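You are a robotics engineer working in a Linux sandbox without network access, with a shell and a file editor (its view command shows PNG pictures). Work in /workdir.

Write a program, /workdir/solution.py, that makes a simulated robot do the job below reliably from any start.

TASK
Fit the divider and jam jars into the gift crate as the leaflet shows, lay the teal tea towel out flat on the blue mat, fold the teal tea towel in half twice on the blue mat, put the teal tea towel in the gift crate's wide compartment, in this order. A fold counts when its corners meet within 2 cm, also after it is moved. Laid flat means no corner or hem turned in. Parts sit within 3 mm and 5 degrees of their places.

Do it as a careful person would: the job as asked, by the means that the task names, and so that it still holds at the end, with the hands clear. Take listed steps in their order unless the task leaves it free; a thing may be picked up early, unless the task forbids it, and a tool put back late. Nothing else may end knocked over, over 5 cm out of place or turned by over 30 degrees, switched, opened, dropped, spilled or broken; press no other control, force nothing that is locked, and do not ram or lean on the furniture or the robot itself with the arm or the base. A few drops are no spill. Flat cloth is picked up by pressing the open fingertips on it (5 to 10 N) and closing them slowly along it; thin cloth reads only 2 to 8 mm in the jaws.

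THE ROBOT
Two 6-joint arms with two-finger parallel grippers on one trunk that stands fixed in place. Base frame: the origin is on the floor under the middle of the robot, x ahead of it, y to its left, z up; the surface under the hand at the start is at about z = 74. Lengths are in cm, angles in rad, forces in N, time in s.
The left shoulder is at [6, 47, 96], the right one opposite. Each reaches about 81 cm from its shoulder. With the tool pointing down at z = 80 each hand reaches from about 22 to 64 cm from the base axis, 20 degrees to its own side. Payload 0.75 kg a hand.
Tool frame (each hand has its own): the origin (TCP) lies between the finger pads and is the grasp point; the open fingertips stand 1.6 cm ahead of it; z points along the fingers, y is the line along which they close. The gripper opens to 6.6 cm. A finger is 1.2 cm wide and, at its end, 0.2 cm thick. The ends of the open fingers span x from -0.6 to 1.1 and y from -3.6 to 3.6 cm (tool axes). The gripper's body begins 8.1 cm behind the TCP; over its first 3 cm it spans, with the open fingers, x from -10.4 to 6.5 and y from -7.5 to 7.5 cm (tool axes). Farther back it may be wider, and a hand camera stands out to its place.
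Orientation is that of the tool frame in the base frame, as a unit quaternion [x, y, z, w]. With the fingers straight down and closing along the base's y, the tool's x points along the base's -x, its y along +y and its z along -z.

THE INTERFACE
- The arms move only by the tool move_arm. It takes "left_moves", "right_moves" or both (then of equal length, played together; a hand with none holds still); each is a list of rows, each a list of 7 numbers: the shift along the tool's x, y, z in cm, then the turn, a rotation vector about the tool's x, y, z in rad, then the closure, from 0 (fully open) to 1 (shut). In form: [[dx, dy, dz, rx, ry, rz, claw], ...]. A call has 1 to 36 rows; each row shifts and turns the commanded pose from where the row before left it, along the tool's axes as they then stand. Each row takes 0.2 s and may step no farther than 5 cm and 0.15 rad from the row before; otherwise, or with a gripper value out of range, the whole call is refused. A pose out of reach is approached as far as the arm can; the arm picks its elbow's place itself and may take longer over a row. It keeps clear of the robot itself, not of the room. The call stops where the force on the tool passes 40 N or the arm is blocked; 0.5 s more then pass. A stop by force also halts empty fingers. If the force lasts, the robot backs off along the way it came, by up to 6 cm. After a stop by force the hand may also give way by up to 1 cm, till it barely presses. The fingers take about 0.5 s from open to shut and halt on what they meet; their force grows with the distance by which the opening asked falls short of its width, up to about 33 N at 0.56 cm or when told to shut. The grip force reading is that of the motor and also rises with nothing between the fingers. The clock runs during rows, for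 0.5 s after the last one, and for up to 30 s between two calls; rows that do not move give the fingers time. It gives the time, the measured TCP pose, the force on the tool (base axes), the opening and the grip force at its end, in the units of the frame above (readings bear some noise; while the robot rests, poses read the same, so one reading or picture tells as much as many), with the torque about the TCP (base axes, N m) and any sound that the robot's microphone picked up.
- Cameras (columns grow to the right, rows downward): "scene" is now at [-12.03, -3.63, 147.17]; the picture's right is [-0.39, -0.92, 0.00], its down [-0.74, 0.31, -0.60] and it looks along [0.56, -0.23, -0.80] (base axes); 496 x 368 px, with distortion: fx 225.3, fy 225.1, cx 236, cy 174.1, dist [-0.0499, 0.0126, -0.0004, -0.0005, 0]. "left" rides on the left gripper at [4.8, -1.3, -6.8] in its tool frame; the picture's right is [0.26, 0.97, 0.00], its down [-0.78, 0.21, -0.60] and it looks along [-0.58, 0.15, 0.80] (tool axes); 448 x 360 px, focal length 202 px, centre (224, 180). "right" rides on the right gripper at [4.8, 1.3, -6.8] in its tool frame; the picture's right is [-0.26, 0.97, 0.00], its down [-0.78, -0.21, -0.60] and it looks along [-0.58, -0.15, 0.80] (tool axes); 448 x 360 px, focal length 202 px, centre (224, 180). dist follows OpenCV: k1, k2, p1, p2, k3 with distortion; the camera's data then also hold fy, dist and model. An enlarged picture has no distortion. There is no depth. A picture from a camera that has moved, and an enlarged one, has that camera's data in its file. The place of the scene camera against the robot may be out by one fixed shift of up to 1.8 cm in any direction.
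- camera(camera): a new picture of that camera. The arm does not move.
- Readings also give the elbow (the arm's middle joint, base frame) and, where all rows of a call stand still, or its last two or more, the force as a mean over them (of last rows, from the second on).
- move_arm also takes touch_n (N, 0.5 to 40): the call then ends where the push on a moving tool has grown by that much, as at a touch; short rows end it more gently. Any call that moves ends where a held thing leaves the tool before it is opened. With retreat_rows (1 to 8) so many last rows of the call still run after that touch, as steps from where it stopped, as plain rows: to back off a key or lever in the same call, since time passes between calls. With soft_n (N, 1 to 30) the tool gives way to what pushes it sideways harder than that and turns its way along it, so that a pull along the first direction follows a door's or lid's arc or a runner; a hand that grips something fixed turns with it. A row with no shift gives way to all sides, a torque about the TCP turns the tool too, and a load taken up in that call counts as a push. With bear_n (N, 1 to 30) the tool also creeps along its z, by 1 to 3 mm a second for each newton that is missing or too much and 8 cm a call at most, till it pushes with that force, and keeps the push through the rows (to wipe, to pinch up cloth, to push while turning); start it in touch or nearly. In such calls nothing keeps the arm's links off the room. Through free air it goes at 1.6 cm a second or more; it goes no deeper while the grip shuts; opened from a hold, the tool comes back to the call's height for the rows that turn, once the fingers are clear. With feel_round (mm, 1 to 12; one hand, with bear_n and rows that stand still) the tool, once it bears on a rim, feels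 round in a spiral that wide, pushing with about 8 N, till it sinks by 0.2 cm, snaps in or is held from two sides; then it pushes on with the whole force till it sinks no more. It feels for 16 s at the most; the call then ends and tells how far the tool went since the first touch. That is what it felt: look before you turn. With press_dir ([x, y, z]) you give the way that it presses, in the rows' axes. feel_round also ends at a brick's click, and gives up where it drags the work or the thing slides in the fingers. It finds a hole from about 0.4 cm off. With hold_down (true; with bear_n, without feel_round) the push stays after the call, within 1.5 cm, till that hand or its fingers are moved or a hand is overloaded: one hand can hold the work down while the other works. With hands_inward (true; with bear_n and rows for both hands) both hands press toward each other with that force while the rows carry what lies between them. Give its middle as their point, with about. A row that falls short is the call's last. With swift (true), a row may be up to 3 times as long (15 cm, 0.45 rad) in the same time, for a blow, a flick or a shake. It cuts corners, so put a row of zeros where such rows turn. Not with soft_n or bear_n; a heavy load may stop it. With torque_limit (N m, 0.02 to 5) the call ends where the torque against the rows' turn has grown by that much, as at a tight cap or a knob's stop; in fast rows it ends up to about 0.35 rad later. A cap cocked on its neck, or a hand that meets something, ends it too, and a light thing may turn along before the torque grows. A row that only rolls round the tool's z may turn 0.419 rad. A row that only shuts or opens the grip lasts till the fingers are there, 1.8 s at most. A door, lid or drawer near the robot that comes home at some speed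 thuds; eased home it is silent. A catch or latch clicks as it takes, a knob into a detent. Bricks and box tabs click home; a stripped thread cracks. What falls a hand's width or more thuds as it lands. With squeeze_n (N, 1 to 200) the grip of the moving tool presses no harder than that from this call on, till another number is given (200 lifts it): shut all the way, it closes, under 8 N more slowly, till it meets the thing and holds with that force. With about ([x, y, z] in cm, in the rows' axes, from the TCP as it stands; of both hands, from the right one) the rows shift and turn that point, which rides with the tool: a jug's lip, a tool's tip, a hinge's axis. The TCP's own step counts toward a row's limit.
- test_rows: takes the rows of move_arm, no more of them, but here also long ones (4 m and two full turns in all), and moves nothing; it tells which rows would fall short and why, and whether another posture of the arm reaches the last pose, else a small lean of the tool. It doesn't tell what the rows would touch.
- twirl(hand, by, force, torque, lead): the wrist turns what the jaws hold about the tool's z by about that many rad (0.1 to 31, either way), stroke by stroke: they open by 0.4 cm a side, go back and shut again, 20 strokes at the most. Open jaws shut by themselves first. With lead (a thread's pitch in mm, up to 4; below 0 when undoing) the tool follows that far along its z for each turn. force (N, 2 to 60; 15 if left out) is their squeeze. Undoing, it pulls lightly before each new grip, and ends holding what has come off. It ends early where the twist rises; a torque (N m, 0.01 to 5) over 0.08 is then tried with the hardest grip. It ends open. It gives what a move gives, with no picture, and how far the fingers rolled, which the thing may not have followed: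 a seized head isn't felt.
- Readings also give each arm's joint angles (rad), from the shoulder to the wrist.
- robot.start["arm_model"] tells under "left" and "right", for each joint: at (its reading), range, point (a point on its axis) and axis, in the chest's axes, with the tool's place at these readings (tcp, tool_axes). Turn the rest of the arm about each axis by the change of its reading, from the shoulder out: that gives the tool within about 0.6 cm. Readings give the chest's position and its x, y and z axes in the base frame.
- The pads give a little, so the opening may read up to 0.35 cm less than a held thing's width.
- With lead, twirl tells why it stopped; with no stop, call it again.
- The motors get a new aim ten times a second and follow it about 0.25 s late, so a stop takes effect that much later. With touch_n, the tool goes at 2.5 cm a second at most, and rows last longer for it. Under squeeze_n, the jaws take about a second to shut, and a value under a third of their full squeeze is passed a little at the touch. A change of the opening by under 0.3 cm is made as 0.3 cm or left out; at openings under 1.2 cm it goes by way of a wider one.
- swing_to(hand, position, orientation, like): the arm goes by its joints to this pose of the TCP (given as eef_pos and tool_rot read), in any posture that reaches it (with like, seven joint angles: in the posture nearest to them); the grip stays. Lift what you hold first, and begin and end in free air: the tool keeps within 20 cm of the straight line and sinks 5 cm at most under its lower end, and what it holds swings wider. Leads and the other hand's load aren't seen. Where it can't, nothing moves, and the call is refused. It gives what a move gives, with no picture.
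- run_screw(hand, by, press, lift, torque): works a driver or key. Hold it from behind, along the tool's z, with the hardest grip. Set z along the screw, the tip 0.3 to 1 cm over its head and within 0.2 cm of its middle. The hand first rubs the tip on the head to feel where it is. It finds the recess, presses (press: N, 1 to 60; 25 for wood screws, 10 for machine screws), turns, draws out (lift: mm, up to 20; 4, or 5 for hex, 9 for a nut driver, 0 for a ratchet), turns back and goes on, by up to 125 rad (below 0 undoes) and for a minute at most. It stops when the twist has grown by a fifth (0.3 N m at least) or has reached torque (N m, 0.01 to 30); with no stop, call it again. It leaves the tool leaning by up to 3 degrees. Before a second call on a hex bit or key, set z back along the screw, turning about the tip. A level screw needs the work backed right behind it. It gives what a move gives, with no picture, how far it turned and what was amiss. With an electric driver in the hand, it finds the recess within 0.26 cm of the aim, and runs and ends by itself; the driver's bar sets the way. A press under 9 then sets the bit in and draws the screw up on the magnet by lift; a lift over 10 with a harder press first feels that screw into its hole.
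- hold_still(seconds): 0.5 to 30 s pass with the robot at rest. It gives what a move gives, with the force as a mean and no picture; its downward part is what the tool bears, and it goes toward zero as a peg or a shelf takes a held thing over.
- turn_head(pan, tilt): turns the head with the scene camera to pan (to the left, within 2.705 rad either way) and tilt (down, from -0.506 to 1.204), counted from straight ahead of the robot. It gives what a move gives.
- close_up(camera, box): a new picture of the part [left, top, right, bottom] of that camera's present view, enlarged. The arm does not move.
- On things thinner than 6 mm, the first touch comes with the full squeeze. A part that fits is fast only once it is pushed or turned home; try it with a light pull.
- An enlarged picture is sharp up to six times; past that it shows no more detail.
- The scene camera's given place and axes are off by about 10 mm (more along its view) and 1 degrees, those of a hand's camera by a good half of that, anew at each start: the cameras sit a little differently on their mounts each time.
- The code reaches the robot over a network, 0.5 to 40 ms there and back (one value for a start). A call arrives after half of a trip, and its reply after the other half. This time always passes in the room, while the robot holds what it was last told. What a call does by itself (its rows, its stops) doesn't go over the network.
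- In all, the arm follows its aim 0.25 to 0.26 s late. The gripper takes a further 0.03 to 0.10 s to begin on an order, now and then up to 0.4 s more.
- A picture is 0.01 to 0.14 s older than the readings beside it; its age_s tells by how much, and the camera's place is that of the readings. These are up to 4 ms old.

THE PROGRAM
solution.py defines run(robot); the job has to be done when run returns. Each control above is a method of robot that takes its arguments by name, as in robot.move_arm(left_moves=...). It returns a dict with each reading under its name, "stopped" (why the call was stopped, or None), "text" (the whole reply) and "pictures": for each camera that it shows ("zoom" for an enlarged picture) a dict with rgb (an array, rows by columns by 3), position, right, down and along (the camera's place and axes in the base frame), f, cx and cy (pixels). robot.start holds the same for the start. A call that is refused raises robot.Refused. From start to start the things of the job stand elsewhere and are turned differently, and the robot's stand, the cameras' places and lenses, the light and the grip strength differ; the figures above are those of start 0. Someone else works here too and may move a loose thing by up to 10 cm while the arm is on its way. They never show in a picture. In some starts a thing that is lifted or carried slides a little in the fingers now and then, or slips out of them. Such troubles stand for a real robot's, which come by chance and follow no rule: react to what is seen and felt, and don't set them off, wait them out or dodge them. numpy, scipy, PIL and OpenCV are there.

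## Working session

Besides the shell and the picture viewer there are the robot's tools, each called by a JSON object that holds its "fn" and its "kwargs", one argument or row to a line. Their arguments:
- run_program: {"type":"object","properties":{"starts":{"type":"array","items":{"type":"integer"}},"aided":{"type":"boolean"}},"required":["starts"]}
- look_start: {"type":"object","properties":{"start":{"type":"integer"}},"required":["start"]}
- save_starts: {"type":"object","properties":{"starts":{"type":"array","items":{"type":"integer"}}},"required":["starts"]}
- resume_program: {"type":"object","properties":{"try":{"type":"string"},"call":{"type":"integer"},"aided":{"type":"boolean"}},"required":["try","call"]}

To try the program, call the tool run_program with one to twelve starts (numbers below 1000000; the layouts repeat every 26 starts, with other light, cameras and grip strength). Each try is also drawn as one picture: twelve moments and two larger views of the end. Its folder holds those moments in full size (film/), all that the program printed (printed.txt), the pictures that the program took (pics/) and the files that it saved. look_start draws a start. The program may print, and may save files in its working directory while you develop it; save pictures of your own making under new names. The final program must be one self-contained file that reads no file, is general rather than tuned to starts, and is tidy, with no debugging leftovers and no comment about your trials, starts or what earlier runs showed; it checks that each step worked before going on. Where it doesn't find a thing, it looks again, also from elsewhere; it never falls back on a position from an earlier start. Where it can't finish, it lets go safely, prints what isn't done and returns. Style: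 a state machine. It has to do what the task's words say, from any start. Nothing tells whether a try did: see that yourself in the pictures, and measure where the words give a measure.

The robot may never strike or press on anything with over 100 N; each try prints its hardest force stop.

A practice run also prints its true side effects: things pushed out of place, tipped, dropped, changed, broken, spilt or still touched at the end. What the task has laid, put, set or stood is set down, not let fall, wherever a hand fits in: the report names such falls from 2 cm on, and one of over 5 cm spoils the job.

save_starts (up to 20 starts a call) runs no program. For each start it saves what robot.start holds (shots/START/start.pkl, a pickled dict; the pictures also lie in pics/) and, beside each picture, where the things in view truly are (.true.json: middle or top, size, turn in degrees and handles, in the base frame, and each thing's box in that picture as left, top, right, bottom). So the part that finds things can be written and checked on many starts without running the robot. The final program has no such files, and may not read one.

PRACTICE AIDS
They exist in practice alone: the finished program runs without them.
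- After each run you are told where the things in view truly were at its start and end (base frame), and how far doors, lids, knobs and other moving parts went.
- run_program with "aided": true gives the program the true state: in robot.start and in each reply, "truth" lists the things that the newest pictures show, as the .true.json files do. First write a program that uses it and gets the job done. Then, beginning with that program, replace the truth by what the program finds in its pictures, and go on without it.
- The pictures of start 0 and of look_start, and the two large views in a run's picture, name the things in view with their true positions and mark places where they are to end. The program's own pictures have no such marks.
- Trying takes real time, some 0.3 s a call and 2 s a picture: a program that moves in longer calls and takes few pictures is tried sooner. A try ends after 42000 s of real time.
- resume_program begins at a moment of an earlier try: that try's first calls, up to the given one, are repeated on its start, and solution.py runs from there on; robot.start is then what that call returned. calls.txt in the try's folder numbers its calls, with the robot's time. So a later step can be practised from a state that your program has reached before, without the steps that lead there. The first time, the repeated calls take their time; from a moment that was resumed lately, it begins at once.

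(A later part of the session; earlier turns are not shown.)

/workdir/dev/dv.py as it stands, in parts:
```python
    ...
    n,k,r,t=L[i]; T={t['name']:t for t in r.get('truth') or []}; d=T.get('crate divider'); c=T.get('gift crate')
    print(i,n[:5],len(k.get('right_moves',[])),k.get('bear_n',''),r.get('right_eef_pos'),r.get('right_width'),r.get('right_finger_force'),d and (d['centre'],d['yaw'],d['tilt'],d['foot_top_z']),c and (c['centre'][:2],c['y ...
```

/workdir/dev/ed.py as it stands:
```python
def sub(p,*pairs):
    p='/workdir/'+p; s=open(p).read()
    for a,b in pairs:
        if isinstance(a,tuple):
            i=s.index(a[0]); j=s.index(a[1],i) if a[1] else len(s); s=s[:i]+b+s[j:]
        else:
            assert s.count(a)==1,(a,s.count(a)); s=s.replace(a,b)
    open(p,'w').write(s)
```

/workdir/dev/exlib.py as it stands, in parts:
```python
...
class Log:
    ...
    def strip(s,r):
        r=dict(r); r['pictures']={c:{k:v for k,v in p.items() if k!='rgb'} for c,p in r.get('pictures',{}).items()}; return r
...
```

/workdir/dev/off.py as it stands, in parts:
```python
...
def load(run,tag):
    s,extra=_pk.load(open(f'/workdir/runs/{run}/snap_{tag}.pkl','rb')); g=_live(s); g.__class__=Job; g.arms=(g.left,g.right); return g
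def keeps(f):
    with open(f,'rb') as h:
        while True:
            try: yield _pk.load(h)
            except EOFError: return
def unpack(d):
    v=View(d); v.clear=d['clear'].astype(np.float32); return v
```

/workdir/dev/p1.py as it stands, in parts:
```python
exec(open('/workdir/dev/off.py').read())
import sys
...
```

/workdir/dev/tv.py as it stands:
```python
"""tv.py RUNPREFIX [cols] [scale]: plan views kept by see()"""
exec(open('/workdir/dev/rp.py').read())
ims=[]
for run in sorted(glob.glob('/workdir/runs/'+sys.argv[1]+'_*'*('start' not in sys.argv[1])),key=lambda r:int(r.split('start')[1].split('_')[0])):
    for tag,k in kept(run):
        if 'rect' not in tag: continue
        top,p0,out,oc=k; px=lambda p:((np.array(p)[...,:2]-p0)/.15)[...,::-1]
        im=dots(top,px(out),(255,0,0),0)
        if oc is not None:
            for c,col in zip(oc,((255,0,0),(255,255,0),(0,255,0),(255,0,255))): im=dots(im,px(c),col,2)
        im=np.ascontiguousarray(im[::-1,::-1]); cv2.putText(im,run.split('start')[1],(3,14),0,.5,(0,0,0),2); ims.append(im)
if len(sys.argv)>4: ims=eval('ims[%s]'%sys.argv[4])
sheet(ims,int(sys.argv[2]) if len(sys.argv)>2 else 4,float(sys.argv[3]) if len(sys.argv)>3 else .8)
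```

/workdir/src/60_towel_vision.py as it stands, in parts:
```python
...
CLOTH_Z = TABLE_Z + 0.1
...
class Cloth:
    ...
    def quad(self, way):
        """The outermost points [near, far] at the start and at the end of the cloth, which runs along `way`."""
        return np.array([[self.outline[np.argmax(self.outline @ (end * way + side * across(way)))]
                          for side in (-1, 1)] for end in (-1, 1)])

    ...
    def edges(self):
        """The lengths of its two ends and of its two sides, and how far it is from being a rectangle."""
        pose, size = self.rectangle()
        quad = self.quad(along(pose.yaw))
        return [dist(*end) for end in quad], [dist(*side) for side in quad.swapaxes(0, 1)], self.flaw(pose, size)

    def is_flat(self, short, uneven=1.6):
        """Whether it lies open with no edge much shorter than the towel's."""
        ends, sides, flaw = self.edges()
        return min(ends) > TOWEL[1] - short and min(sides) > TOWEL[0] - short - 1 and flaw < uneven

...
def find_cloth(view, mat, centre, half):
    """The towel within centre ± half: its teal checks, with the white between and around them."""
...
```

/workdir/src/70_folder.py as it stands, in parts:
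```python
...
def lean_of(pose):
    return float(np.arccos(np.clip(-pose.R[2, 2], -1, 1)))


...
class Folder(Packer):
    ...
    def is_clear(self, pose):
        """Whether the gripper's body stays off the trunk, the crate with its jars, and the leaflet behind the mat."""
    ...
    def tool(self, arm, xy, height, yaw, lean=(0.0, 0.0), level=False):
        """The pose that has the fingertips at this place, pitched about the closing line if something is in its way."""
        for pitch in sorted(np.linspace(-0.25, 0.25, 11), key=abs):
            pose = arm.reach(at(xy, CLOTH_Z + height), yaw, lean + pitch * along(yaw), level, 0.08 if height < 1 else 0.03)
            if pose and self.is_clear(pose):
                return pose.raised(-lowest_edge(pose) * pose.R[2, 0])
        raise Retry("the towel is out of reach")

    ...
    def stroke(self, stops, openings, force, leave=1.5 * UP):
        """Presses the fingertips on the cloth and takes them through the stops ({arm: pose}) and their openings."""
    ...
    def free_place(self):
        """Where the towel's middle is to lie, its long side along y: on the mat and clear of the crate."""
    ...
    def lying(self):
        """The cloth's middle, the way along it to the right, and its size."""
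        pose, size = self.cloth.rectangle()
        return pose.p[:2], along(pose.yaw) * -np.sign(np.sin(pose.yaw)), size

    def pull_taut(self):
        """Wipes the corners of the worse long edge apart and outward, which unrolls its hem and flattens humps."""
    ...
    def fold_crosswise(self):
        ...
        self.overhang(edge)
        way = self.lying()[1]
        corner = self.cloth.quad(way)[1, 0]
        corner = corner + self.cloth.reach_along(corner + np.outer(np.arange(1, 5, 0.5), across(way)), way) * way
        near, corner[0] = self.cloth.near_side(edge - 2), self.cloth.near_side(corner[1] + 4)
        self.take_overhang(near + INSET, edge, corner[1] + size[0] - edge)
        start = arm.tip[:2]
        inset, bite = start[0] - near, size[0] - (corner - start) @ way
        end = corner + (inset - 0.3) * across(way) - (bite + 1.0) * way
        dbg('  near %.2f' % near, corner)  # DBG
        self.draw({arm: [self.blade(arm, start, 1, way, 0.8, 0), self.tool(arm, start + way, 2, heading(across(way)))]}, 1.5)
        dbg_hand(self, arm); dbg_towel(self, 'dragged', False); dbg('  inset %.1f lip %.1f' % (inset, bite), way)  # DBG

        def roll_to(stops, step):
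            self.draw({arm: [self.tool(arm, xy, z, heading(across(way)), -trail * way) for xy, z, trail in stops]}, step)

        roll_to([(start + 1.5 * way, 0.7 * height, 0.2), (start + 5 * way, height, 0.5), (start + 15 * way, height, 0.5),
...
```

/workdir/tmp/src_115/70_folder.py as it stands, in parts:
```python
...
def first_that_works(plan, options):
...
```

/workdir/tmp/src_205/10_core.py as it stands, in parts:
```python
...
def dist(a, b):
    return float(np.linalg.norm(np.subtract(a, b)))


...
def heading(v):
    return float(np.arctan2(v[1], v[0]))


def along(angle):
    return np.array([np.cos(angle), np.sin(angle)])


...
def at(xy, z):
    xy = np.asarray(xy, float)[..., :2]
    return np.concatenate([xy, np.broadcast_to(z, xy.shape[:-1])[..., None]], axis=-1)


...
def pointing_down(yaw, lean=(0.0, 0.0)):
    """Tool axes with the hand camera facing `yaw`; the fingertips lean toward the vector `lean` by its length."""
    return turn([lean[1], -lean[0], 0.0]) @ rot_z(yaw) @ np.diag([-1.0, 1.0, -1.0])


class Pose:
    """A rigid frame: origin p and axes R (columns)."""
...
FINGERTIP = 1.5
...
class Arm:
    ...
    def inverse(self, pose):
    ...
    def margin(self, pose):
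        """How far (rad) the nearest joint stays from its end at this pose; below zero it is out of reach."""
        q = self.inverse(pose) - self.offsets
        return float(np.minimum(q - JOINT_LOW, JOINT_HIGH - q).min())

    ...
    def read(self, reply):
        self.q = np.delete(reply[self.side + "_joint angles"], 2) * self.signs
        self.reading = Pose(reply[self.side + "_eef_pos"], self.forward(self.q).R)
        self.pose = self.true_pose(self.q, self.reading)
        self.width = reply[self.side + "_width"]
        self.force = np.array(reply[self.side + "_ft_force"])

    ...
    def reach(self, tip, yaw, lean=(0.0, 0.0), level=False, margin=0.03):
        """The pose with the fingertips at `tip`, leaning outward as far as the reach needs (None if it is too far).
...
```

```bash
cd /workdir && sed -n 122,300p src/70_folder.py; cat dev/sl.py
```

```text
        return self.tool(grip.arm, grip.spot(tip, spin), height, grip.yaw + spin, level=height < 3)

    def corner_grips(self, arm, corner, stops, mixes):
        """The grips that can pinch the corner and take it through the stops (tip, height, spin), the best first."""
        stops, options = [(corner.p, 0, 0), *stops], []
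        for (rank, mix), side in itertools.product(enumerate(mixes), (-1, 1)):
            grip = CornerGrip(arm, corner, mix, side)
            try:
                first = self.held_corner(grip, *stops[0])
                grip.start = grip.start - 0.6 * lowest_edge(first) * first.R[:2, 0]
                poses = [self.held_corner(grip, *stop) for stop in stops]
            except Retry:
                continue
            rolls = np.array([arm.inverse(pose)[5] for pose in poses])
            if lean_of(poses[0]) < 0.6 and np.all(np.abs(np.diff(rolls + [spin for *_, spin in stops])) < np.pi):
                grip.cost = 0.4 * rank + lean_of(poses[0]) + 0.5 * lean_of(poses[-1]) + 0.01 * np.abs(rolls).max()
                options.append(grip)
        return sorted(options, key=lambda grip: grip.cost)

    # -- gripping

    def stroke(self, stops, openings, force, leave=1.5 * UP):
        """Presses the fingertips on the cloth and takes them through the stops ({arm: pose}) and their openings."""
        first, rows, wait = stops[0], {}, 7
        self.move({arm: [pose.raised(9), pose.raised(3)] for arm, pose in first.items()}, opening=openings[0])
        if not any(EMPTY < arm.width < 1.2 for arm in self.arms):
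            self.check_unmoved()
        self.move({arm: [pose.raised(0.9)] for arm, pose in first.items()}, step=1.0)
        for arm, poses in routes_of([first] * wait + stops).items():
            lead = first[arm].R.T @ arm.command.R
            rows[arm] = arm.rows([Pose(arm.command.p + pose.p - first[arm].p, pose.R @ lead) for pose in poses],
                                 map(claw_for, [openings[0]] * wait + list(openings)))
        self.send(rows, bear_n=force, press_dir=np.mean([arm.command.R.T @ -UP for arm in rows], axis=0).tolist())
        for arm, pose in stops[-1].items():
            dbg('pinch', arm.side, arm.width, arm.pose.p - pose.p, 'lean %.2f' % lean_of(first[arm]))  # DBG
            self.jump(arm, pose.shifted(leave))
            dbg_hand(self, arm)  # DBG

    def wipe(self, pulls, count=14):
        """Slides the cloth over the mat under the fingertips; `pulls` is {arm: (spot, shift)}."""
        self.stroke([{arm: self.tool(arm, spot + t * shift, 0, heading(spot - arm.shoulder[:2]), level=True)
                      for arm, (spot, shift) in pulls.items()} for t in np.linspace(0, 1, count)], [1.5] * count, 3)

    def close_on(self, poses_at, opening, force):
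        """Shuts the fingers slowly along the cloth; poses_at gives {arm: pose} for an opening."""
        openings = opening * np.r_[np.linspace(1, 0, 15), 0, 0]
        self.stroke([poses_at(width) for width in openings], openings, force)

    def pinch(self, grip):
        """The inner fingertip stays put, a hair higher than the outer one, which sweeps the corner toward it."""
        meeting = self.held_corner(grip, grip.tip, 0, 0)

        def poses_at(width):
            roll = 0.05 / max(width, 1.5)
            R = turn(np.cross(at(grip.inward, 0), UP) * roll) @ meeting.R
            return {grip.arm: Pose(meeting(FINGERTIP * UP) + at(-grip.inward, roll) * width / 2 - FINGERTIP * R[:, 2], R)}

        self.close_on(poses_at, grip.bite, 5)
        return grip.arm.width > EMPTY

    def pinch_corner(self, grip):
        """A pinch that misses may shift the corner, so it is looked for again before a wider one."""
        for grip.bite in grip.bite + np.array([0, 1.5, 0.7]):
            if self.pinch(grip):
                break
            self.park(grip.arm)
            self.sight_cloth(*self.cloth.surroundings())
            grip.tip = self.cloth.corner_near(grip.tip).p
        self.check_cloth(grip.arm)

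    def pin(self, arm, spot, away):
        """Holds the cloth down with the shut fingers, the hand leaning back toward `away` and its own shoulder."""
        leans = [-0.8 * unit(away + share * unit(arm.shoulder[:2] - spot)) for share in (0, 0.5, 1, 2, 10)]
        axes = [pointing_down(heading(across(lean) * np.sign(across(lean)[0])), lean) for lean in leans]
        for spot in spot + np.outer(np.arange(0, 7), away):
            pose = max((Pose(at(spot, CLOTH_Z) - FINGERTIP * R[:, 2], R) for R in axes), key=lambda p: min(arm.margin(p), 0.3))
            if arm.margin(pose) > 0.02:
                break
        else:
            raise Retry("the towel is out of reach")
        self.go(arm, pose.shifted(at(8 * away, 9)), pose.raised(3), opening=0)
        self.go(arm, pose.raised(1.2), step=0.6)
        self.press(arm, 3, np.zeros((8, 3)), [0] * 8, hold_down=True)
        dbg('pinch pin', arm.tip - at(spot, TABLE_Z), 'margin %.2f' % arm.margin(pose))  # DBG

    def unpin(self, arm, away):
        self.go(arm, arm.pose.raised(3), arm.pose.shifted(at(15 * away, 12)), step=1.5, free=False)
        self.jump(arm, arm.pose)
        self.park(arm)

    def glide(self, arm, pose, *keys):
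        """Takes the hand evenly through pose(*key) for these keys, whose last number is the fingers' opening."""
        keys = [*np.concatenate([np.linspace(a, b, 7)[1:] for a, b in zip(keys, keys[1:])]), keys[-1]]
        self.send({arm: arm.rows(arm.commands([pose(*key) for key in keys]), [claw_for(key[-1]) for key in keys])})

    def take_hems(self, arm, helper, near, far, inward, bite):
        """Scoops the lower finger under all layers of the folded towel's end, next to the crease at the corner `far`,
        where they stand highest, slides it toward the free corners and shuts. The helper pins the towel meanwhile."""
        nearward, aside = unit(near - far), dist(near, far) - INSET

        def pose(aside, depth, height, roll, width):
            return self.blade(arm, far + depth * inward + aside * nearward, height, inward, roll, width)

        scoop, ready = [(1.5, *key) for key in SCOOP], (aside, bite, 0.3, 0.8, 4.5)
        self.stroke([{arm: pose(1.5, depth, 0, 0.25, 6)} for depth in np.linspace(-1.2, 1, 9)], [6] * 9, 2, at(0.3 * inward, 0.2))
        self.glide(arm, pose, *scoop)
        dbg_hand(self, arm, 'scooped')  # DBG
        self.pin(helper, far + 8.5 * inward + 2.5 * nearward, inward)
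        self.glide(arm, pose, *np.linspace(scoop[-1], (aside, *SCOOP[-1]), 3), ready)
        self.glide(arm, pose, ready, (aside, bite, 0.6, 0.8, 0))
        dbg('pinch', arm.width, arm.tip); dbg_hand(self, arm, 'shut'); dbg_towel(self, 'held', False)  # DBG
        self.unpin(helper, inward)
        self.check_cloth(arm)

    def check_cloth(self, *arms):
        if not all(EMPTY < arm.width < 1.2 for arm in arms):
            raise Retry("the towel is not in the fingers")

    def draw(self, routes, step):
        """Moves the hands that hold the towel."""
        self.move(routes, step=step)
        self.check_cloth(*routes)

    def lift_end(self, arm, poses, corner, outward):
        """Lifts the gripped end of the folded towel; if a layer of its free corner stays on the mat, it is laid back."""
        start = arm.pose
        self.draw({arm: poses}, 1.5)
        patch = corner + plan_points((1.8, 2.5), (1, 1.5), 0.2) @ [-outward, along(0)]
        share = self.teal_on_mat(patch).mean()
        dbg('  behind %.2f' % share); dbg_towel(self, 'lifted', False); dbg_hand(self, arm)  # DBG
        if share > 0.08:
            self.draw({arm: [*poses[-2::-1], start]}, 1.0)
            self.slip_off([arm], outward, 5.5)
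            raise Retry("the fingers missed a layer of the towel")

    def settle(self):
        """Lets the hanging cloth stop swinging."""
        self.note(self.robot.hold_still(seconds=1.5))
        dbg_towel(self, 'hang')  # DBG

    def slip_off(self, arms, way, length=4.0):
        """Opens the fingers with the lower one staying put, and draws that one out from under the cloth."""
        shares, rows = np.linspace(0, 1, 6)[1:], {}
        for arm in arms:
            lift = arm.command.R[:, 1] * np.sign(arm.command.R[:, 1] @ at(-way, 1))
            rows[arm] = arm.rows([arm.command.shifted(1.25 * lift * t) for t in shares], map(claw_for, 2.5 * shares))
        self.send(rows)
        path = [at(out * way, up) for out, up in ((length - 1.5, 0.8), (length, 3), (length, 8))]
        self.move({arm: [arm.within_reach(arm.pose.shifted(shift)) for shift in path] for arm in arms}, step=1.0)

    def smooth_out(self, *grips):
        """Opens the fingers on the mat so that the outer ones stroke the pinched pleats flat and draw the hem taut."""
        shares = np.r_[np.zeros(6), np.linspace(0, 1, 13)[1:], 1]
        middle, rows = np.mean([grip.arm.tip for grip in grips], axis=0), {}
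        for grip in grips:
            arm, opening = grip.arm, min(FULL_OPENING, grip.bite + 1.5)
            outward = -along(heading(grip.inward) + arm.yaw - grip.yaw)
            stroke = at(outward * (opening / 2 + 0.5) + 0.02 * (arm.tip - middle)[:2], 0)
            tilted = Pose(arm.command.p, turn(np.cross(UP, at(outward, 0)) * STROKE_ROLL) @ arm.command.R)
            rows[arm] = arm.rows([tilted.shifted(stroke * t) for t in shares], map(claw_for, opening * shares))
        self.send(rows, bear_n=4)
        for arm in rows:
            self.jump(arm, arm.pose.raised(4))
            dbg_hand(self, arm)  # DBG

    def put_cloth_down(self):
        """Lowers whatever cloth the hands still hold onto the mat, and opens them."""
        arms, place = [arm for arm in self.arms if EMPTY < arm.width < 1.2], self.free_place()
        if arms:
            spots = {arm: np.clip(arm.tip[:2], place - (13, 15), place + (0, 22)) for arm in arms}
            self.move({arm: [arm.reach(at(xy, z), arm.yaw) or arm.pose for z in (arm.tip[2] + 1, CLOTH_Z + 1.2)]
                       for arm, xy in spots.items()}, step=1.5, free=False)
            self.grip(arms, 4, count=5)

    # -- spreading

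    def slide_corner(self, arm, corner, goal):
        """Wipes a corner over the mat under the fingertips, which leaves no crease in it."""
        spin = wrap(heading(corner.p - goal) - heading(corner.inward))
import sys,pickle,glob,numpy as np
def log(d):
    with open(d+'/log.pkl','rb') as f:
        while True:
            try: yield pickle.load(f)
            except EOFError: return
for d in sorted(glob.glob('/workdir/runs/'+sys.argv[1]+'*')):
    try: L=list(log(d))
    except Exception: continue
    took=None; n=0
    for i,(name,k,r,_) in enumerate(L):
        w=r.get('right_width'); f=r.get('right_finger_force')
        if w is None: continue
        if took is None and w>.9 and f>15: took=(i,r['time_s'],w,r['right_eef_pos']); n+=1
        elif took and (w<.5 or f<3):
            rows=k.get('right_moves')
            if rows and rows[-1][6]==1 or name=='swing_to':
                T=lambda j:{t['name']:t for t in L[j][2].get('truth') or []}
                a=T(took[0]); nm=min((x for x in a if 'jar' in x or 'divider' in x),key=lambda x:np.linalg.norm(np.subtract(a[x]['middle'][:2],took[3][:2])),default=None)
                j=next((j for j in range(i+1,len(L)) if L[j][0]=='close_up'),i); b=T(j).get(nm,{}); c=T(j).get('gift crate')
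                def loc(p): 
                    y=np.radians(c[[k for k in c if 'turn' in k][0]]); v=np.subtract(p,c['middle']); return np.round([v[0]*np.cos(y)+v[1]*np.sin(y),-v[0]*np.sin(y)+v[1]*np.cos(y),p[2]-74],1).tolist()
                if c and b: print(d[14:],'grip#',n,nm[:10],'call',i,'after %.1fs'%(r['time_s']-took[1]),(r['stopped'] or '')[11:17],'/',len(rows or []),'hand',loc(r['right_eef_pos']),'->',loc(b['middle']),{k:v for k,v in b.items() if 'tilt' in k or 'lean' in k})
            took=None
```

```bash
cd /workdir && python3 - <<'E'
s=open('dev/sl.py').read()
s=s.replace("'middle'","'centre'").replace("c[[k for k in c if 'turn' in k][0]]","c['yaw']")
open('dev/sl.py','w').write(s)
E
for p in 115_ 168_ 185_ 189_ 210_ 215_; do python3 dev/sl.py $p; done 2>&1 | tail -40; ls runs | wc -l; du -sh runs; df -h . | tail -1
```

```text
115_start9 grip# 2 blackberry call 80 after 2.1s row 6  / 7 hand [2.8, 0.0, 13.1] -> [2.8, -0.1, 4.0] {'tilt': 0}
115_start9 grip# 3 blackberry call 90 after 2.2s row 6  / 7 hand [2.7, 0.1, 14.0] -> [2.5, 0.1, 4.0] {'tilt': 0}
168_start2 grip# 2 blackberry call 82 after 2.3s row 6  / 7 hand [3.1, 0.1, 13.3] -> [3.0, 0.2, 4.0] {'tilt': 0}
168_start2 grip# 4 quince jam call 116 after 2.6s row 7  / 7 hand [2.8, 8.7, 15.5] -> [2.8, 9.0, 4.0] {'tilt': 0}
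168_start2 grip# 5 blackberry call 128 after 2.3s row 7  / 7 hand [3.7, 0.2, 14.1] -> [3.4, 0.1, 4.0] {'tilt': 0}
168_start7 grip# 3 rhubarb ja call 117 after 2.1s row 5  / 7 hand [2.9, -8.8, 12.5] -> [3.0, -9.0, 4.0] {'tilt': 0}
185_start14 grip# 5 strawberry call 163 after 2.2s row 6  / 7 hand [9.4, 4.4, 13.3] -> [9.3, 4.7, 4.0] {'tilt': 0}
189_start15 grip# 4 blackberry call 124 after 2.5s row 7  / 7 hand [2.9, -0.1, 15.4] -> [2.9, 0.7, 4.0] {'tilt': 0}
189_start20 grip# 6 gooseberry call 175 after 1.9s row 5  / 7 hand [9.4, -4.5, 12.2] -> [9.3, -4.4, 4.0] {'tilt': 0}
210_start14 grip# 1 crate divi call 53 after 2.2s row 6  / 6 hand [-2.5, 0.0, 11.0] -> [-2.5, -0.1, 3.0] {'tilt': 0}
210_start14 grip# 4 rhubarb ja call 116 after 2.2s row 5  / 7 hand [2.6, -8.6, 12.7] -> [2.6, -8.5, 4.0] {'tilt': 0}
210_start2 grip# 1 crate divi call 54 after 3.5s  / 6 hand [-7.7, -0.1, 11.0] -> [-6.7, 0.0, 6.2] {'tilt': 0}
210_start20 grip# 6 gooseberry call 167 after 2.1s row 5  / 7 hand [9.3, -4.6, 12.2] -> [9.4, -4.5, 4.0] {'tilt': 0}
215_start32 grip# 5 strawberry call 155 after 4.8s row 9  / 11 hand [-7.3, -7.5, 15.2] -> [-1.8, 2.0, 2.8] {'tilt': 91}
215_start35 grip# 1 crate divi call 56 after 2.0s row 5  / 6 hand [-2.4, -0.1, 10.5] -> [-2.4, -0.0, 3.0] {'tilt': 0}
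215_start41 grip# 1 crate divi call 56 after 2.2s row 6  / 6 hand [-2.5, -0.1, 11.5] -> [-4.4, 0.1, 2.7] {'tilt': 45}
361
8.0G	runs
/dev/vda        252G  9.7G   72G  12% /
```

```bash
cd /workdir && cat dev/off.py dev/mk.sh dev/res.py dev/full.py dev/u4.py; grep -n -i "retry\|state" runs/215_start38/dbg.txt | tail -20; ls dev
```

```text
"""offline: exec this, then g=load(run,tag)"""
import os,glob
os.makedirs('/workdir/tmp/off',exist_ok=True); os.chdir('/workdir/tmp/off')
exec(''.join(open(f).read() for f in sorted(glob.glob('/workdir/src/[0-9]*.py'))+['/workdir/dev/logwrap.py','/workdir/dev/tw.py']))
def load(run,tag):
    s,extra=_pk.load(open(f'/workdir/runs/{run}/snap_{tag}.pkl','rb')); g=_live(s); g.__class__=Job; g.arms=(g.left,g.right); return g
def keeps(f):
    with open(f,'rb') as h:
        while True:
            try: yield _pk.load(h)
            except EOFError: return
def unpack(d):
    v=View(d); v.clear=d['clear'].astype(np.float32); return v
#!/bin/bash
# mk.sh eN [extra files]
cd /workdir; e=$1; shift; cat src/[0-9]*.py dev/logwrap.py "$@" dev/$e.py > solution.py
def run(robot):
    A=open('/workdir/tmp/run').readline().split()[2:]
    g,g.first_state=last(robot,Job); g.visits=dict.fromkeys(STATES,0)
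    g.smoothings=0; d={'smooth':2,'spread':2,'first_fold':3,'second_fold':4,'put_away':5,'slide_back':5}
    if g.first_state in d: g.done,g.first_state=d[g.first_state],'check_towel'
    elif not hasattr(g,'done'): g.done=0
    g.once='once' in A; g.halt='halt' in A; [exec(a,globals(),dict(g=g)) for a in A if '=' in a]; g.work()
def run(robot):
    Job(_Log(robot)).work()
def rel(g,tag):
    g.survey_towel(); c=truth_towel(g); o=np.argsort(-c[:,2]); dbg('REL',tag,c[3].round(1),(c-c[3]*[1,1,0]-[0,0,74]).round(1).tolist())
def run(robot):
    A=open('/workdir/tmp/run').readline().split()[2:]
    g,_=last(robot,Job); g.note(robot.start); rel(g,'before')
    for a in A:
        inx,iny,sx,sy,force=eval(a)
        way=g.lying()[1]; corner=g.cloth.quad(way)[1,0]; arm=g.right
        spot=corner+inx*across(way)-iny*way; shift=-sx*across(way)+sy*way
        g.stroke([{arm:g.tool(arm,spot+t*shift,0,heading(spot-arm.shoulder[:2]),level=True)} for t in np.linspace(0,1,14)],[1.5]*14,force)
        rel(g,a)
101:STATE spread 223
115:STATE check_towel 252
121:STATE smooth 255
123:RETRY smooth the towel is out of reach
124:STATE check_towel 255
130:STATE smooth 258
132:RETRY smooth the towel is out of reach
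133:STATE check_towel 258
139:STATE spread 261
153:STATE check_towel 290
159:STATE smooth 293
166:STATE check_towel 303
172:STATE first_fold 306
181:STATE check_towel 323
187:STATE second_fold 326
210:STATE check_towel 353
216:STATE slide_back 356
221:STATE check_towel 363
227:STATE put_away 366
244:STATE check_packed 403
ba1.py
ba2.py
both.sh
calls.py
cl.py
cl_old.py
cl_old2.py
core_old.py
cv.py
dv.py
e1.py
e10.py
e11.py
e12.py
e13.py
e14.py
e15.py
e16.py
e17.py
e18.py
e19.py
e2.py
e20.py
e21.py
e22.py
e23.py
e24.py
e25.py
e26.py
e27.py
e28.py
e29.py
e3.py
e30.py
e31.py
e32.py
e33.py
e34.py
e35.py
e36.py
e37.py
e38.py
e39.py
e4.py
e40.py
e41.py
e42.py
e43.py
e44.py
e45.py
e46.py
e47.py
e48.py
e49.py
e5.py
e50.py
e51.py
e52.py
e53.py
e54.py
e55.py
e56.py
e57.py
e58.py
e59.py
e6.py
e60.py
e61.py
e62.py
e63.py
e64.py
e65.py
e66.py
e67.py
e68.py
e69.py
e7.py
e70.py
e8.py
e9.py
ed.py
exlib.py
f2.sh
f3.sh
f4.py
final.sh
fr.py
full.py
g1.py
g2.py
g3.py
hs.py
hs2.py
hv.py
k1.py
kin0.py
last.sh
lay.py
logwrap.py
m.py
m2.py
mk.sh
off.py
p1.py
p2.py
r1.py
res.py
rib.py
rp.py
s.sh
showlog.py
sl.py
sp.py
sum.sh
tv.py
tw.py
txt.py
u1.py
u2.py
u3.py
u4.py
util.py
```

```bash
cd /workdir && cat dev/logwrap.py dev/tw.py; cat > tmp/a.py <<'E'
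exec(open('/workdir/dev/off.py').read())
g=load('215_start38',255)
print(g.cloth.quad(g.lying()[1]), g.cloth.edges(), g.crate.p, g.crate.yaw)
def wipe(pulls):
    for arm,(s,sh) in pulls.items(): print(arm.side,s,sh,dist(s,arm.shoulder[:2]),dist(s+sh,arm.shoulder[:2]))
g.wipe=wipe; g.pull_taut()
E
python3 tmp/a.py
```

```text
import pickle as _pk, time as _tm
np.set_printoptions(precision=2, suppress=True, linewidth=170)
class _Log:
    def __init__(s, robot):
        s.r = robot; s.start = robot.start; s.Refused = robot.Refused; s.f = open('log.pkl', 'wb'); s.n = 0
        s.truth = robot.start.get('truth')
        _pk.dump(('start', {}, s.strip(robot.start), 0), s.f)
    def strip(s, r):
        r = dict(r); r['pictures'] = {c: {k: v for k, v in p.items() if k != 'rgb'} for c, p in r.get('pictures', {}).items()}; return r
    def __getattr__(s, name):
        def f(**k):
            t = _tm.time(); s.n += 1; r = getattr(s.r, name)(**k); s.truth = r.get('truth')
            _pk.dump((name, k, s.strip(r), _tm.time() - t), s.f); s.f.flush(); return r
        return f
    def thing(s, name):
        return min((t for t in s.truth or [] if name in t['name']), key=lambda t: len(t['name']), default=None)

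def pack(v): return dict(rgb=v.rgb.astype(np.uint8),f=v.f,cx=v.centre[0],cy=v.centre[1],position=v.pose.p,right=v.pose.R[:,0],down=v.pose.R[:,1],along=v.pose.R[:,2],clear=v.clear>0)
_dbg=open('dbg.txt','w'); _keep=open('keep.pkl','wb')
def dbg(*a,keep=None):
    print(*a,file=_dbg,flush=True)
    if keep: _pk.dump((' '.join(map(str,a)),[pack(k) if isinstance(k,View) else (k.p,k.R) if isinstance(k,Pose) else k for k in keep]),_keep); _keep.flush()
def truth_towel(g):
    t=g.robot.thing('towel'); return t and np.array(t['own_corners'])
def dbg_towel(g,tag,pic=True):
    if not g.robot.start.get('truth'): return
    if pic: g.survey(*(((45,0),(25,35)) if g.right.tip[1]>-30 or g.right.width>1 else (g.crate.p[:2],(20,20))),(TABLE_Z,TABLE_Z+25*(tag in('hang',))))
    t=g.robot.thing('towel')
    if t: dbg('T',g.robot.n,tag,'w',g.left.width,g.right.width,'top',t['top_z'],'open',t['lies_open'],*(['box',t['corners']] if t['lies_open']<.33 else []),t['own_corners'],'gaps',gaps(t['own_corners']))
def gaps(c):
    return [g for g in (round(dist(c[i],c[j]),1) for i,j in((0,1),(2,3),(0,3),(1,2),(0,2),(1,3))) if g<15]
def dbg_cloth(g):
    C=g.cloth; P,size=C.rectangle()
    dbg('  rect',P.p[:2],round(P.yaw,2),size,'flaw %.2f'%C.flaw(P,size),keep=(C.top.astype(np.uint8),C.points[0,0],C.outline,truth_towel(g)))
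def see2(g,tag):
    g.survey_towel(); dbg_towel(g,tag,False); snap(g,'see%d'%g.robot.n); dbg_cloth(g)
def boot(robot,cls):
    r=_Log(robot); g=cls(r); g.park(opening=6.6); g.aim_head(-0.05)
    for a in g.arms: g.calibrate(a); g.park(a)
    g.recentre(); g.survey_crate(); return g
def see(g,tag):
    C=g.survey_towel(); dbg_towel(g,tag,False); snap(g,'see%d'%g.robot.n); oc=truth_towel(g)
    P,size=C.rectangle(); Q,_=C.rectangle(TOWEL)
    dbg('  rect',P.p[:2],round(P.yaw,2),size,'flaw %.2f %.2f'%(C.flaw(P,size),C.flaw(Q,TOWEL)),keep=(C.top.astype(np.uint8),C.points[0,0],C.outline,oc)); dbg('  view',keep=(_last[0],g.mat,C.points[[0,-1],[0,-1]],oc))
    name=lambda c:'' if oc is None else '%d/%.1f'%(np.argmin(np.linalg.norm(oc[:,:2]-c.p,axis=1)),np.linalg.norm(oc[:,:2]-c.p,axis=1).min())
    pairs=g.corner_pairs()
    dbg('  pairs',[('%.2f'%s,name(a),name(b)) for s,a,b in pairs[:3]])
    return pairs
def dbg_hand(g,arm,tag=''):
    if not g.robot.start.get('truth'): return
    v=g.survey(arm.tip[:2],(8,8),(TABLE_Z,arm.tip[2]+2)).rgb.astype(np.uint8)
    h=g.robot.close_up(camera=arm.side,box=[104,50,344,242])['pictures']['zoom']['rgb']
    dbg('  hand',tag,keep=(cv2.resize(v,(330,245)),cv2.resize(h,(305,245))))
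def _plain(o):
    if isinstance(o,np.ndarray) or o is None or isinstance(o,(str,int,float,bool,np.generic)): return o
    if isinstance(o,(list,tuple)): return type(o)(map(_plain,o))
    if isinstance(o,dict): return {k:_plain(v) for k,v in o.items() if k!='pictures'}
    return ('@obj',type(o).__name__,{k:('@arm',v.side) if k=='arm' else _plain(v) for k,v in o.__dict__.items() if k not in('robot','arms')})
def _live(o,g=None):
    if isinstance(o,tuple) and o and isinstance(o[0],str) and o[0]=='@arm': return getattr(g,o[1])
    if isinstance(o,tuple) and o and isinstance(o[0],str) and o[0]=='@obj':
        c=globals()[o[1]]; x=c.__new__(c); x.__dict__.update({k:_live(v,g) for k,v in o[2].items()}); return x
    if isinstance(o,(list,tuple)): return type(o)(_live(v,g) for v in o)
    if isinstance(o,dict): return {k:_live(v,g) for k,v in o.items()}
    return o
def snap(g,tag,*extra):
    c,g.cloth=g.cloth,None; _pk.dump((_plain(g),_plain(extra)),open(f'snap_{tag}.pkl','wb')); g.cloth=c; dbg('SNAP',tag,'call',g.robot.n)
def restore(robot,run,tag,cls):
    s,extra=_pk.load(open(f'/workdir/runs/{run}/snap_{tag}.pkl','rb')); g=_live(s); g.__class__=cls; g.robot=_Log(robot); g.arms=(g.left,g.right)
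    [a.__dict__.setdefault('adrift',False) for a in g.arms]; g.robot.start=dict(g.robot.start,truth=g.robot.start.get('truth') or [1]); return (g,*_live(extra,g))
def variant():
    p='/workdir/tmp/variant'; n=int(open(p).read()); open(p,'w').write(str(n+1)); dbg('VARIANT',n); return n

_last=[None]; _sv=Rig.survey
def _survey(s,*a,**k):
    v=_sv(s,*a,**k); _last[0]=v; return v
Rig.survey=_survey

def dbg_crate(g):
    v=g.survey(g.crate.p[:2],(18,18),(TABLE_Z,TABLE_Z+7)); dbg_towel(g,'stowed',False)
    R=g.right; c=g.crate([WIDE_X,0,0]); g.go(R,R.reach(at(c[:2]-[8,0],TABLE_Z+22),0,(-.3,0)),opening=6.6); h=g.look(R)
    dbg('  hand','crate',keep=(cv2.resize(v.rgb.astype(np.uint8),(330,245)),cv2.resize(h.rgb.astype(np.uint8),(305,245)))); dbg('  crateviews',keep=(v,h,g.crate))
    t=g.robot.thing('towel')
    if t: dbg('T local',g.crate.inv()(np.array(t['own_corners']+t['corners'])).round(1).tolist())
def last(robot,cls):
    q=open('/workdir/tmp/run').read().split('\n'); run,tag=q[0].split()[:2]
    if len(q)>1 and q[1].strip(): open('/workdir/tmp/run','w').write('\n'.join(q[1:]))
    dbg('FROM',run,tag); return restore(robot,run,tag,cls)
def dbg_state(g,state):
    dbg('STATE',state,g.robot.n); snap(g,'%d'%g.robot.n,state)
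_st=Folder.survey_towel
def _survey_towel(g,*a,**k):
    C=_st(g,*a,**k); dbg_towel(g,'see',False); dbg_cloth(g); dbg('  edges',*[np.round(e,1) for e in C.edges()]); dbg('  view',keep=(_last[0],g.mat,C.points[[0,-1],[0,-1]],truth_towel(g))); return C
Folder.survey_towel=_survey_towelTraceback (most recent call last):
  File "/workdir/tmp/a.py", line 3, in <module>
    print(g.cloth.quad(g.lying()[1]), g.cloth.edges(), g.crate.p, g.crate.yaw)
          ^^^^^^^^^^^^
AttributeError: 'NoneType' object has no attribute 'quad'
```

```bash
cd /workdir && cat >> dev/off.py <<'E'
def cloths(run):
    """the cloth of each survey_towel of a run"""
    for tag,k in keeps(f'/workdir/runs/{run}/keep.pkl'):
        if tag.strip()=='view':
            lo,hi=k[2]; yield find_cloth(unpack(k[0]),k[1],(lo+hi)/2,(hi-lo)/2)
E
cat > tmp/a.py <<'E'
exec(open('/workdir/dev/off.py').read())
g=load('215_start38',255)
def wipe(pulls):
    for arm,(s,sh) in pulls.items(): print(arm.side,s,sh,dist(s,arm.shoulder[:2]),dist(s+sh,arm.shoulder[:2]))
g.wipe=wipe
for C in cloths('215_start38'):
    g.cloth=C
    if not C.is_flat(4,4.5): continue
    print(g.cloth.quad(g.lying()[1]).ravel(), np.hstack(g.cloth.edges()), g.crate.p, g.crate.yaw, g.free_place(), g.mat)
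    g.pull_taut()
E
python3 tmp/a.py; python3 dev/tv.py 215_start38 5 0.7
```

```text
[ 30.07  17.61  61.51  16.87  29.13 -27.51  62.11 -27.18] [32.98 31.46 44.05 45.13  1.51] [ 45.14 -47.35  73.99] -1.7866236721328348 [45.   -4.41] [44.89 -6.91]
left [60.34 14.66] [0.48 1.86] 63.23658595843461 62.723439613465516
right [ 60.89 -24.99] [ 0.52 -1.29] 59.117819261714494 59.13376877979569
[ 29.99  17.53  61.47  16.93  29.15 -27.54  62.13 -27.12] [32.98 31.48 44.05 45.08  1.53] [ 45.14 -47.35  73.99] -1.7866236721328348 [45.   -4.41] [44.89 -6.91]
left [60.29 14.71] [0.48 1.8 ] 63.16752192913456 62.685212885359896
right [ 60.91 -24.93] [ 0.52 -1.35] 59.15838713781031 59.15022815009945
[ 30.11  17.68  61.37  17.    29.27 -27.62  62.06 -27.23] [32.8  31.27 44.24 45.31  1.53] [ 45.14 -47.35  73.99] -1.7866236721328348 [45.   -4.41] [44.89 -6.91]
left [60.19 14.79] [0.48 1.72] 63.043989169952766 62.599641622999314
right [ 60.84 -25.04] [ 0.51 -1.24] 59.05348217578191 59.08626262467967
[ 30.06  18.4   61.62  18.64  28.89 -26.56  61.72 -26.77] [32.84 31.55 45.41 44.98  1.37] [ 45.14 -47.35  73.99] -1.7866236721328348 [45.   -4.41] [44.89 -6.91]
left [31.26 16.2 ] [-2.33  1.1 ] 39.84279127347402 37.53328304502138
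right [ 30.09 -24.36] [-1.17 -1.27] 33.03679279639879 31.311309501372687
[ 26.01  17.55  58.96  19.39  27.91 -27.48  61.44 -25.69] [33.58 33.   45.14 45.07  0.55] [ 45.14 -47.35  73.99] -1.7866236721328348 [45.   -4.41] [44.89 -6.91]
left [57.86 17.13] [0.45 1.12] 59.846864058785435 59.689547823099964
right [ 60.14 -23.54] [ 0.55 -1.21] 58.986118583546485 59.02879797826069
```

View /workdir/tmp/m.png

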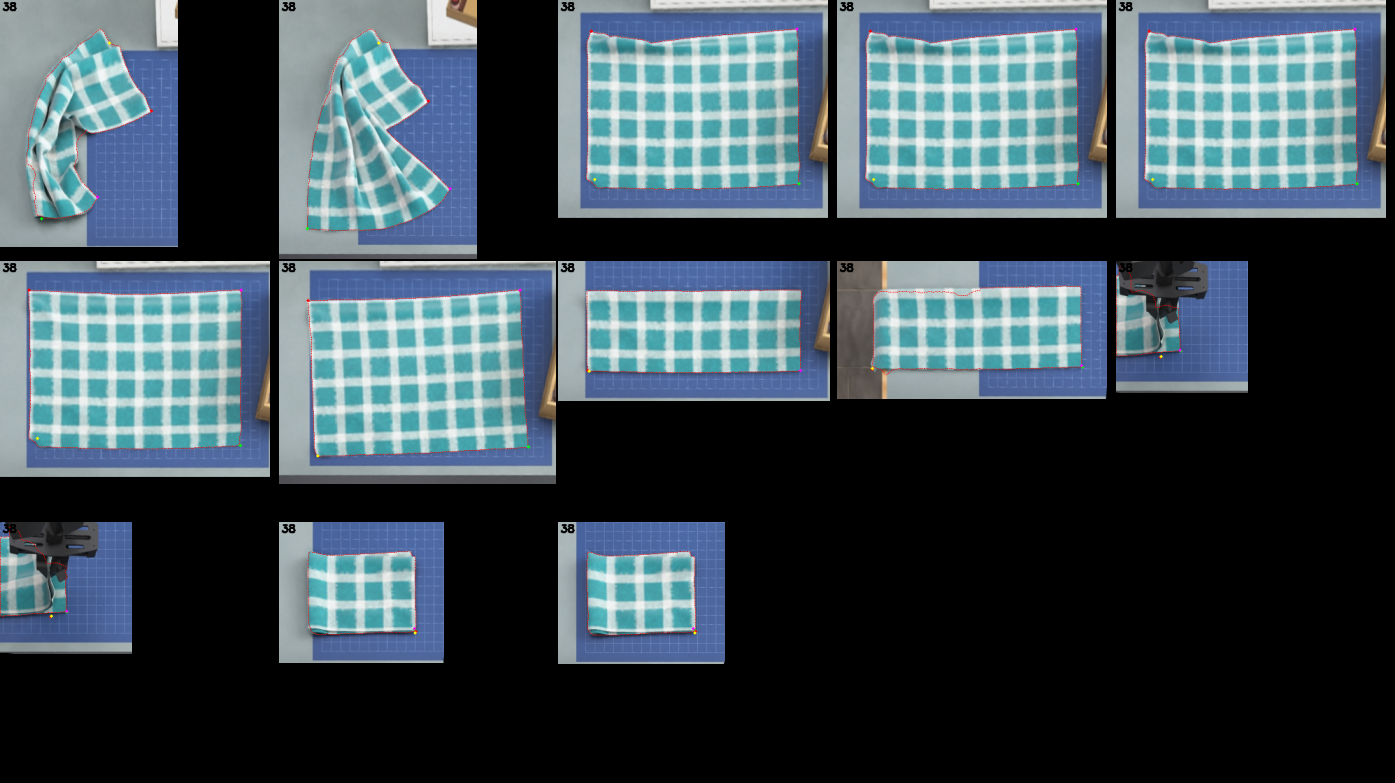

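```bash
cd /workdir && cat > tmp/a.py <<'E'
exec(open('/workdir/dev/off.py').read())
g=load('215_start38',255)
for arm,s in ((g.left,[60.3,14.7]),(g.left,[60.8,16.5]),(g.right,[60.9,-25]),(g.right,[61.4,-26.3]),(g.left,[62,15])):
    s=np.array(s); h=heading(s-arm.shoulder[:2])
    for d in (0,.5,-.5,np.pi,np.pi-.3):
        p=arm.reach(at(s,CLOTH_Z),h+d,np.zeros(2),True,.08)
        try: t=g.tool(arm,s,0,h+d,level=True)
        except Retry: t=None
        print(arm.side,s,round(d,1),p and (round(lean_of(p),2),g.is_clear(p),arm.inverse(p)),t and round(lean_of(t),2))
arm=g.left; s=np.array([60.3,14.7]); h=heading(s-arm.shoulder[:2])
for l in np.arange(.2,.7,.05):
    R=pointing_down(h,l*along(h)); P=Pose(at(s,CLOTH_Z)-FINGERTIP*R[:,2],R); print(round(l,2),arm.inverse(P)-arm.offsets,round(arm.margin(P),3))
E
python3 tmp/a.py
```

```text
left [60.3 14.7] 0 (0.36, True, array([-0.54,  1.02,  0.99,  0.  ,  0.78, -0.01])) 0.36
left [60.3 14.7] 0.5 (0.4, True, array([-0.61,  1.04,  0.95,  0.29,  0.83, -0.74])) 0.4
left [60.3 14.7] -0.5 (0.4, True, array([-0.47,  1.04,  0.96, -0.29,  0.83,  0.73])) 0.4
left [60.3 14.7] 3.1 None None
left [60.3 14.7] 2.8 (0.38, True, array([-0.5 ,  1.02,  0.99, -0.17,  0.78, -2.7 ])) 0.38
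left [60.8 16.5] 0 (0.36, True, array([-0.51,  1.  ,  1.03,  0.  ,  0.76, -0.01])) 0.36
left [60.8 16.5] 0.5 (0.38, True, array([-0.58,  1.03,  0.96,  0.27,  0.84, -0.72])) 0.38
left [60.8 16.5] -0.5 (0.38, True, array([-0.44,  1.03,  0.97, -0.27,  0.84,  0.71])) 0.38
left [60.8 16.5] 3.1 None None
left [60.8 16.5] 2.8 (0.36, True, array([-0.47,  1.01,  1.  , -0.16,  0.8 , -2.71])) 0.36
right [ 60.9 -25. ] 0 (0.2, False, array([ 0.39,  0.96,  1.07, -0.  ,  0.92,  0.01])) 0.25
right [ 60.9 -25. ] 0.5 (0.22, True, array([ 0.35,  0.97,  1.05,  0.14,  0.94, -0.61])) 0.22
right [ 60.9 -25. ] -0.5 (0.22, True, array([ 0.43,  0.97,  1.05, -0.14,  0.94,  0.62])) 0.22
right [ 60.9 -25. ] 3.1 None None
right [ 60.9 -25. ] 2.8 (0.2, True, array([ 0.41,  0.97,  1.05, -0.08,  0.94, -2.77])) 0.2
right [ 61.4 -26.3] 0 (0.2, False, array([ 0.36,  0.96,  1.07, -0.  ,  0.91,  0.01])) None
right [ 61.4 -26.3] 0.5 (0.22, True, array([ 0.32,  0.97,  1.05,  0.14,  0.93, -0.61])) 0.22
right [ 61.4 -26.3] -0.5 (0.22, False, array([ 0.4 ,  0.97,  1.05, -0.14,  0.94,  0.62])) 0.24
right [ 61.4 -26.3] 3.1 None None
right [ 61.4 -26.3] 2.8 (0.2, True, array([ 0.39,  0.97,  1.05, -0.08,  0.94, -2.77])) 0.2
left [62 15] 0 (0.4, True, array([-0.52,  1.04,  0.94,  0.  ,  0.76, -0.01])) 0.4
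left [62 15] 0.5 (0.44, True, array([-0.6 ,  1.07,  0.89,  0.32,  0.83, -0.76])) 0.44
left [62 15] -0.5 (0.44, True, array([-0.45,  1.07,  0.89, -0.32,  0.82,  0.75])) 0.44
left [62 15] 3.1 None None
left [62 15] 2.8 (0.42, True, array([-0.48,  1.05,  0.94, -0.2 ,  0.77, -2.69])) 0.42
0.2 [-0.55  1.18  0.63  0.04  1.14 -0.04] 0.002
0.25 [-0.55  1.11  0.77  0.04  1.01 -0.04] 0.067
0.3 [-0.55  1.06  0.88  0.04  0.9  -0.04] 0.116
0.35 [-0.55  1.02  0.97  0.04  0.8  -0.04] 0.155
0.4 [-0.55  0.99  1.05  0.04  0.7  -0.04] 0.188
0.45 [-0.55  0.96  1.12  0.04  0.6  -0.04] 0.216
0.5 [-0.55  0.94  1.19  0.04  0.51 -0.04] 0.238
0.55 [-0.55  0.92  1.25  0.04  0.42 -0.05] 0.257
0.6 [-0.55  0.91  1.31  0.05  0.33 -0.05] 0.178
0.65 [-0.55  0.9   1.36  0.05  0.24 -0.05] 0.089
```

```bash
cd /workdir && cp -r src tmp/src_215 && python3 - <<'E'
exec(open('/workdir/dev/ed.py').read())
sub('src/70_folder.py',
(('        self.stroke([{arm: self.tool(arm, spot + t * shift','    def close_on'),
'''
        def route(arm, spot, shift):
            return first_that_works(lambda yaw: [self.tool(arm, xy, 0, yaw, level=True) for xy in np.linspace(spot, spot + shift, count)],
                                    heading(spot - arm.shoulder[:2]) + np.array([0, 2.7, -2.7]))

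        routes = [route(arm, *pull) for arm, pull in pulls.items()]
        self.stroke([dict(zip(pulls, poses)) for poses in zip(*routes)], [1.5] * count, 3)

'''),('(inset - 0.3)','(inset + 0.1)'))
E
bash dev/mk.sh res dev/tw.py; echo "215_start38 255" > tmp/run; python3 dev/f4.py 215_
```

```text
215/26  pre [-0.1 +0.0] held [-0.1 -0.1 -0.2] drag [+0.1 +0.7 -0.4] END outer [-0.6 +0.3] inner [-0.4 -0.2] bottom moved [+0.2 -3.3] ('5.9', '2.0')
215/27  pre [-0.2 +0.1] held [-0.1 +0.0 -0.1] drag [-0.1 +0.2 +0.0] END outer [-0.8 +0.0] inner [-0.6 -0.4] bottom moved [+0.0 -3.0] ('6.0', '1.9')
215/29  pre [+0.2 +0.3] held [+0.3 +0.2 -0.1] drag [+0.1 +0.2 +0.1] END outer [-0.8 +1.2] inner [-0.7 +0.8] bottom moved [+0.0 -3.5] ('5.9', '2.0')
215/31  pre [+0.0 +0.1] held [+1.5 +0.2 -0.6] drag [+1.4 +0.8 +0.0] END outer [+0.9 -0.7] inner [+0.1 -0.9] bottom moved [+0.2 -3.5] ('6.0', '2.1')
215/34  pre [+0.1 +0.2] held [-0.1 +0.0 -0.2] drag [+0.1 +0.1 +0.0] END outer [-0.7 +0.9] inner [-0.5 -0.4] bottom moved [+0.1 -3.1] ('6.0', '1.9')
215/35  pre [-0.1 +0.0] held [+0.0 -0.1 -0.2] drag [+0.1 +0.4 -0.2] END outer [-0.4 -0.4] inner [-0.4 -0.5] bottom moved [+0.1 -3.3] ('5.9', '2.1')
215/36  pre [+0.2 +0.2] held [+0.0 +0.0 -0.4] drag [+0.0 +0.5 -0.3] END outer [+0.1 -0.8] inner [-0.1 -0.8] bottom moved [+0.7 -3.9] ('5.9', '2.1')
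215/37  pre [+0.0 -0.1] held [+0.1 -0.2 -0.2] drag [+0.2 +0.5 -0.3] END outer [-0.3 -0.1] inner [-0.4 -0.8] bottom moved [+0.2 -1.2] ('6.0', '2.0')
215/38  pre [-0.1 -0.4] held [+0.0 -0.1 +0.2] drag [+0.2 -0.3 +0.0] END outer [-0.8 -0.1] inner [-0.6 -0.3] bottom moved [+0.4 -3.6] ('5.8', '2.1')
215/48  pre [-0.1 +0.0] held [+0.0 +0.0 -0.1] drag [+0.1 +0.2 -0.2] END outer [-0.5 -0.5] inner [-0.6 -0.5] bottom moved [+0.2 -3.2] ('6.0', '2.0')
```

{"fn": "resume_program", "kwargs": {
  "try": "215_start38",
  "call": 255,
  "aided": true
}}

```text
start 38: the program ran to its end; ended at 473 s after 78 calls; force stops 0; side effects: none; picture: runs/216_start38/film.png
truly, at the start (base frame, cm): crate divider middle [45.8, -45.3, 77.0], turned -103.0 degrees; strawberry jam jar middle [47.7, -57.8, 78.0], turned -103.0 degrees; quince jam jar middle [53.3, -52.4, 78.0], turned -103.0 degrees; gooseberry jam jar middle [38.9, -55.8, 78.0], turned -103.0 degrees; rhubarb jam jar middle [36.1, -48.5, 78.0], turned -103.0 degrees; blackberry jam jar middle [44.7, -50.4, 78.0], turned -103.0 degrees; teal tea towel middle [48.3, 22.9, 75.5], its own corners [[52.8, 5.2, 74.1], [67.4, 14.2, 74.1], [29.7, 28.8, 74.1], [34.4, 16.7, 74.1]], 37% lying open; blue mat top [45.0, -7.0, 74.0], turned -90.0 degrees; gift crate's wide compartment top [44.5, -51.2, 74.6], turned -103.0 degrees; gift crate middle [45.3, -47.7, 76.1], turned -103.0 degrees
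truly, at the end (base frame, cm): crate divider middle [46.8, -40.0, 77.0], turned -102.0 degrees; strawberry jam jar middle [37.3, -34.3, 78.0], turned -102.0 degrees; quince jam jar middle [42.4, -35.3, 78.0], turned -102.0 degrees; gooseberry jam jar middle [47.8, -36.5, 78.0], turned -102.0 degrees; rhubarb jam jar middle [52.8, -37.6, 78.0], turned -102.0 degrees; blackberry jam jar middle [57.9, -38.9, 78.0], turned -103.0 degrees; teal tea towel middle [38.1, 9.0, 74.5], its own corners [[33.1, 3.4, 75.5], [31.2, -2.2, 75.4], [29.8, -2.2, 74.1], [29.8, -0.4, 74.1]], 27% lying open; blue mat top [45.0, -7.0, 74.0], turned -90.0 degrees; gift crate's wide compartment top [44.5, -50.9, 74.6], turned -102.0 degrees; gift crate middle [45.3, -47.4, 76.1], turned -102.0 degrees
Not done: fold the towel again, put the towel in the crate
```

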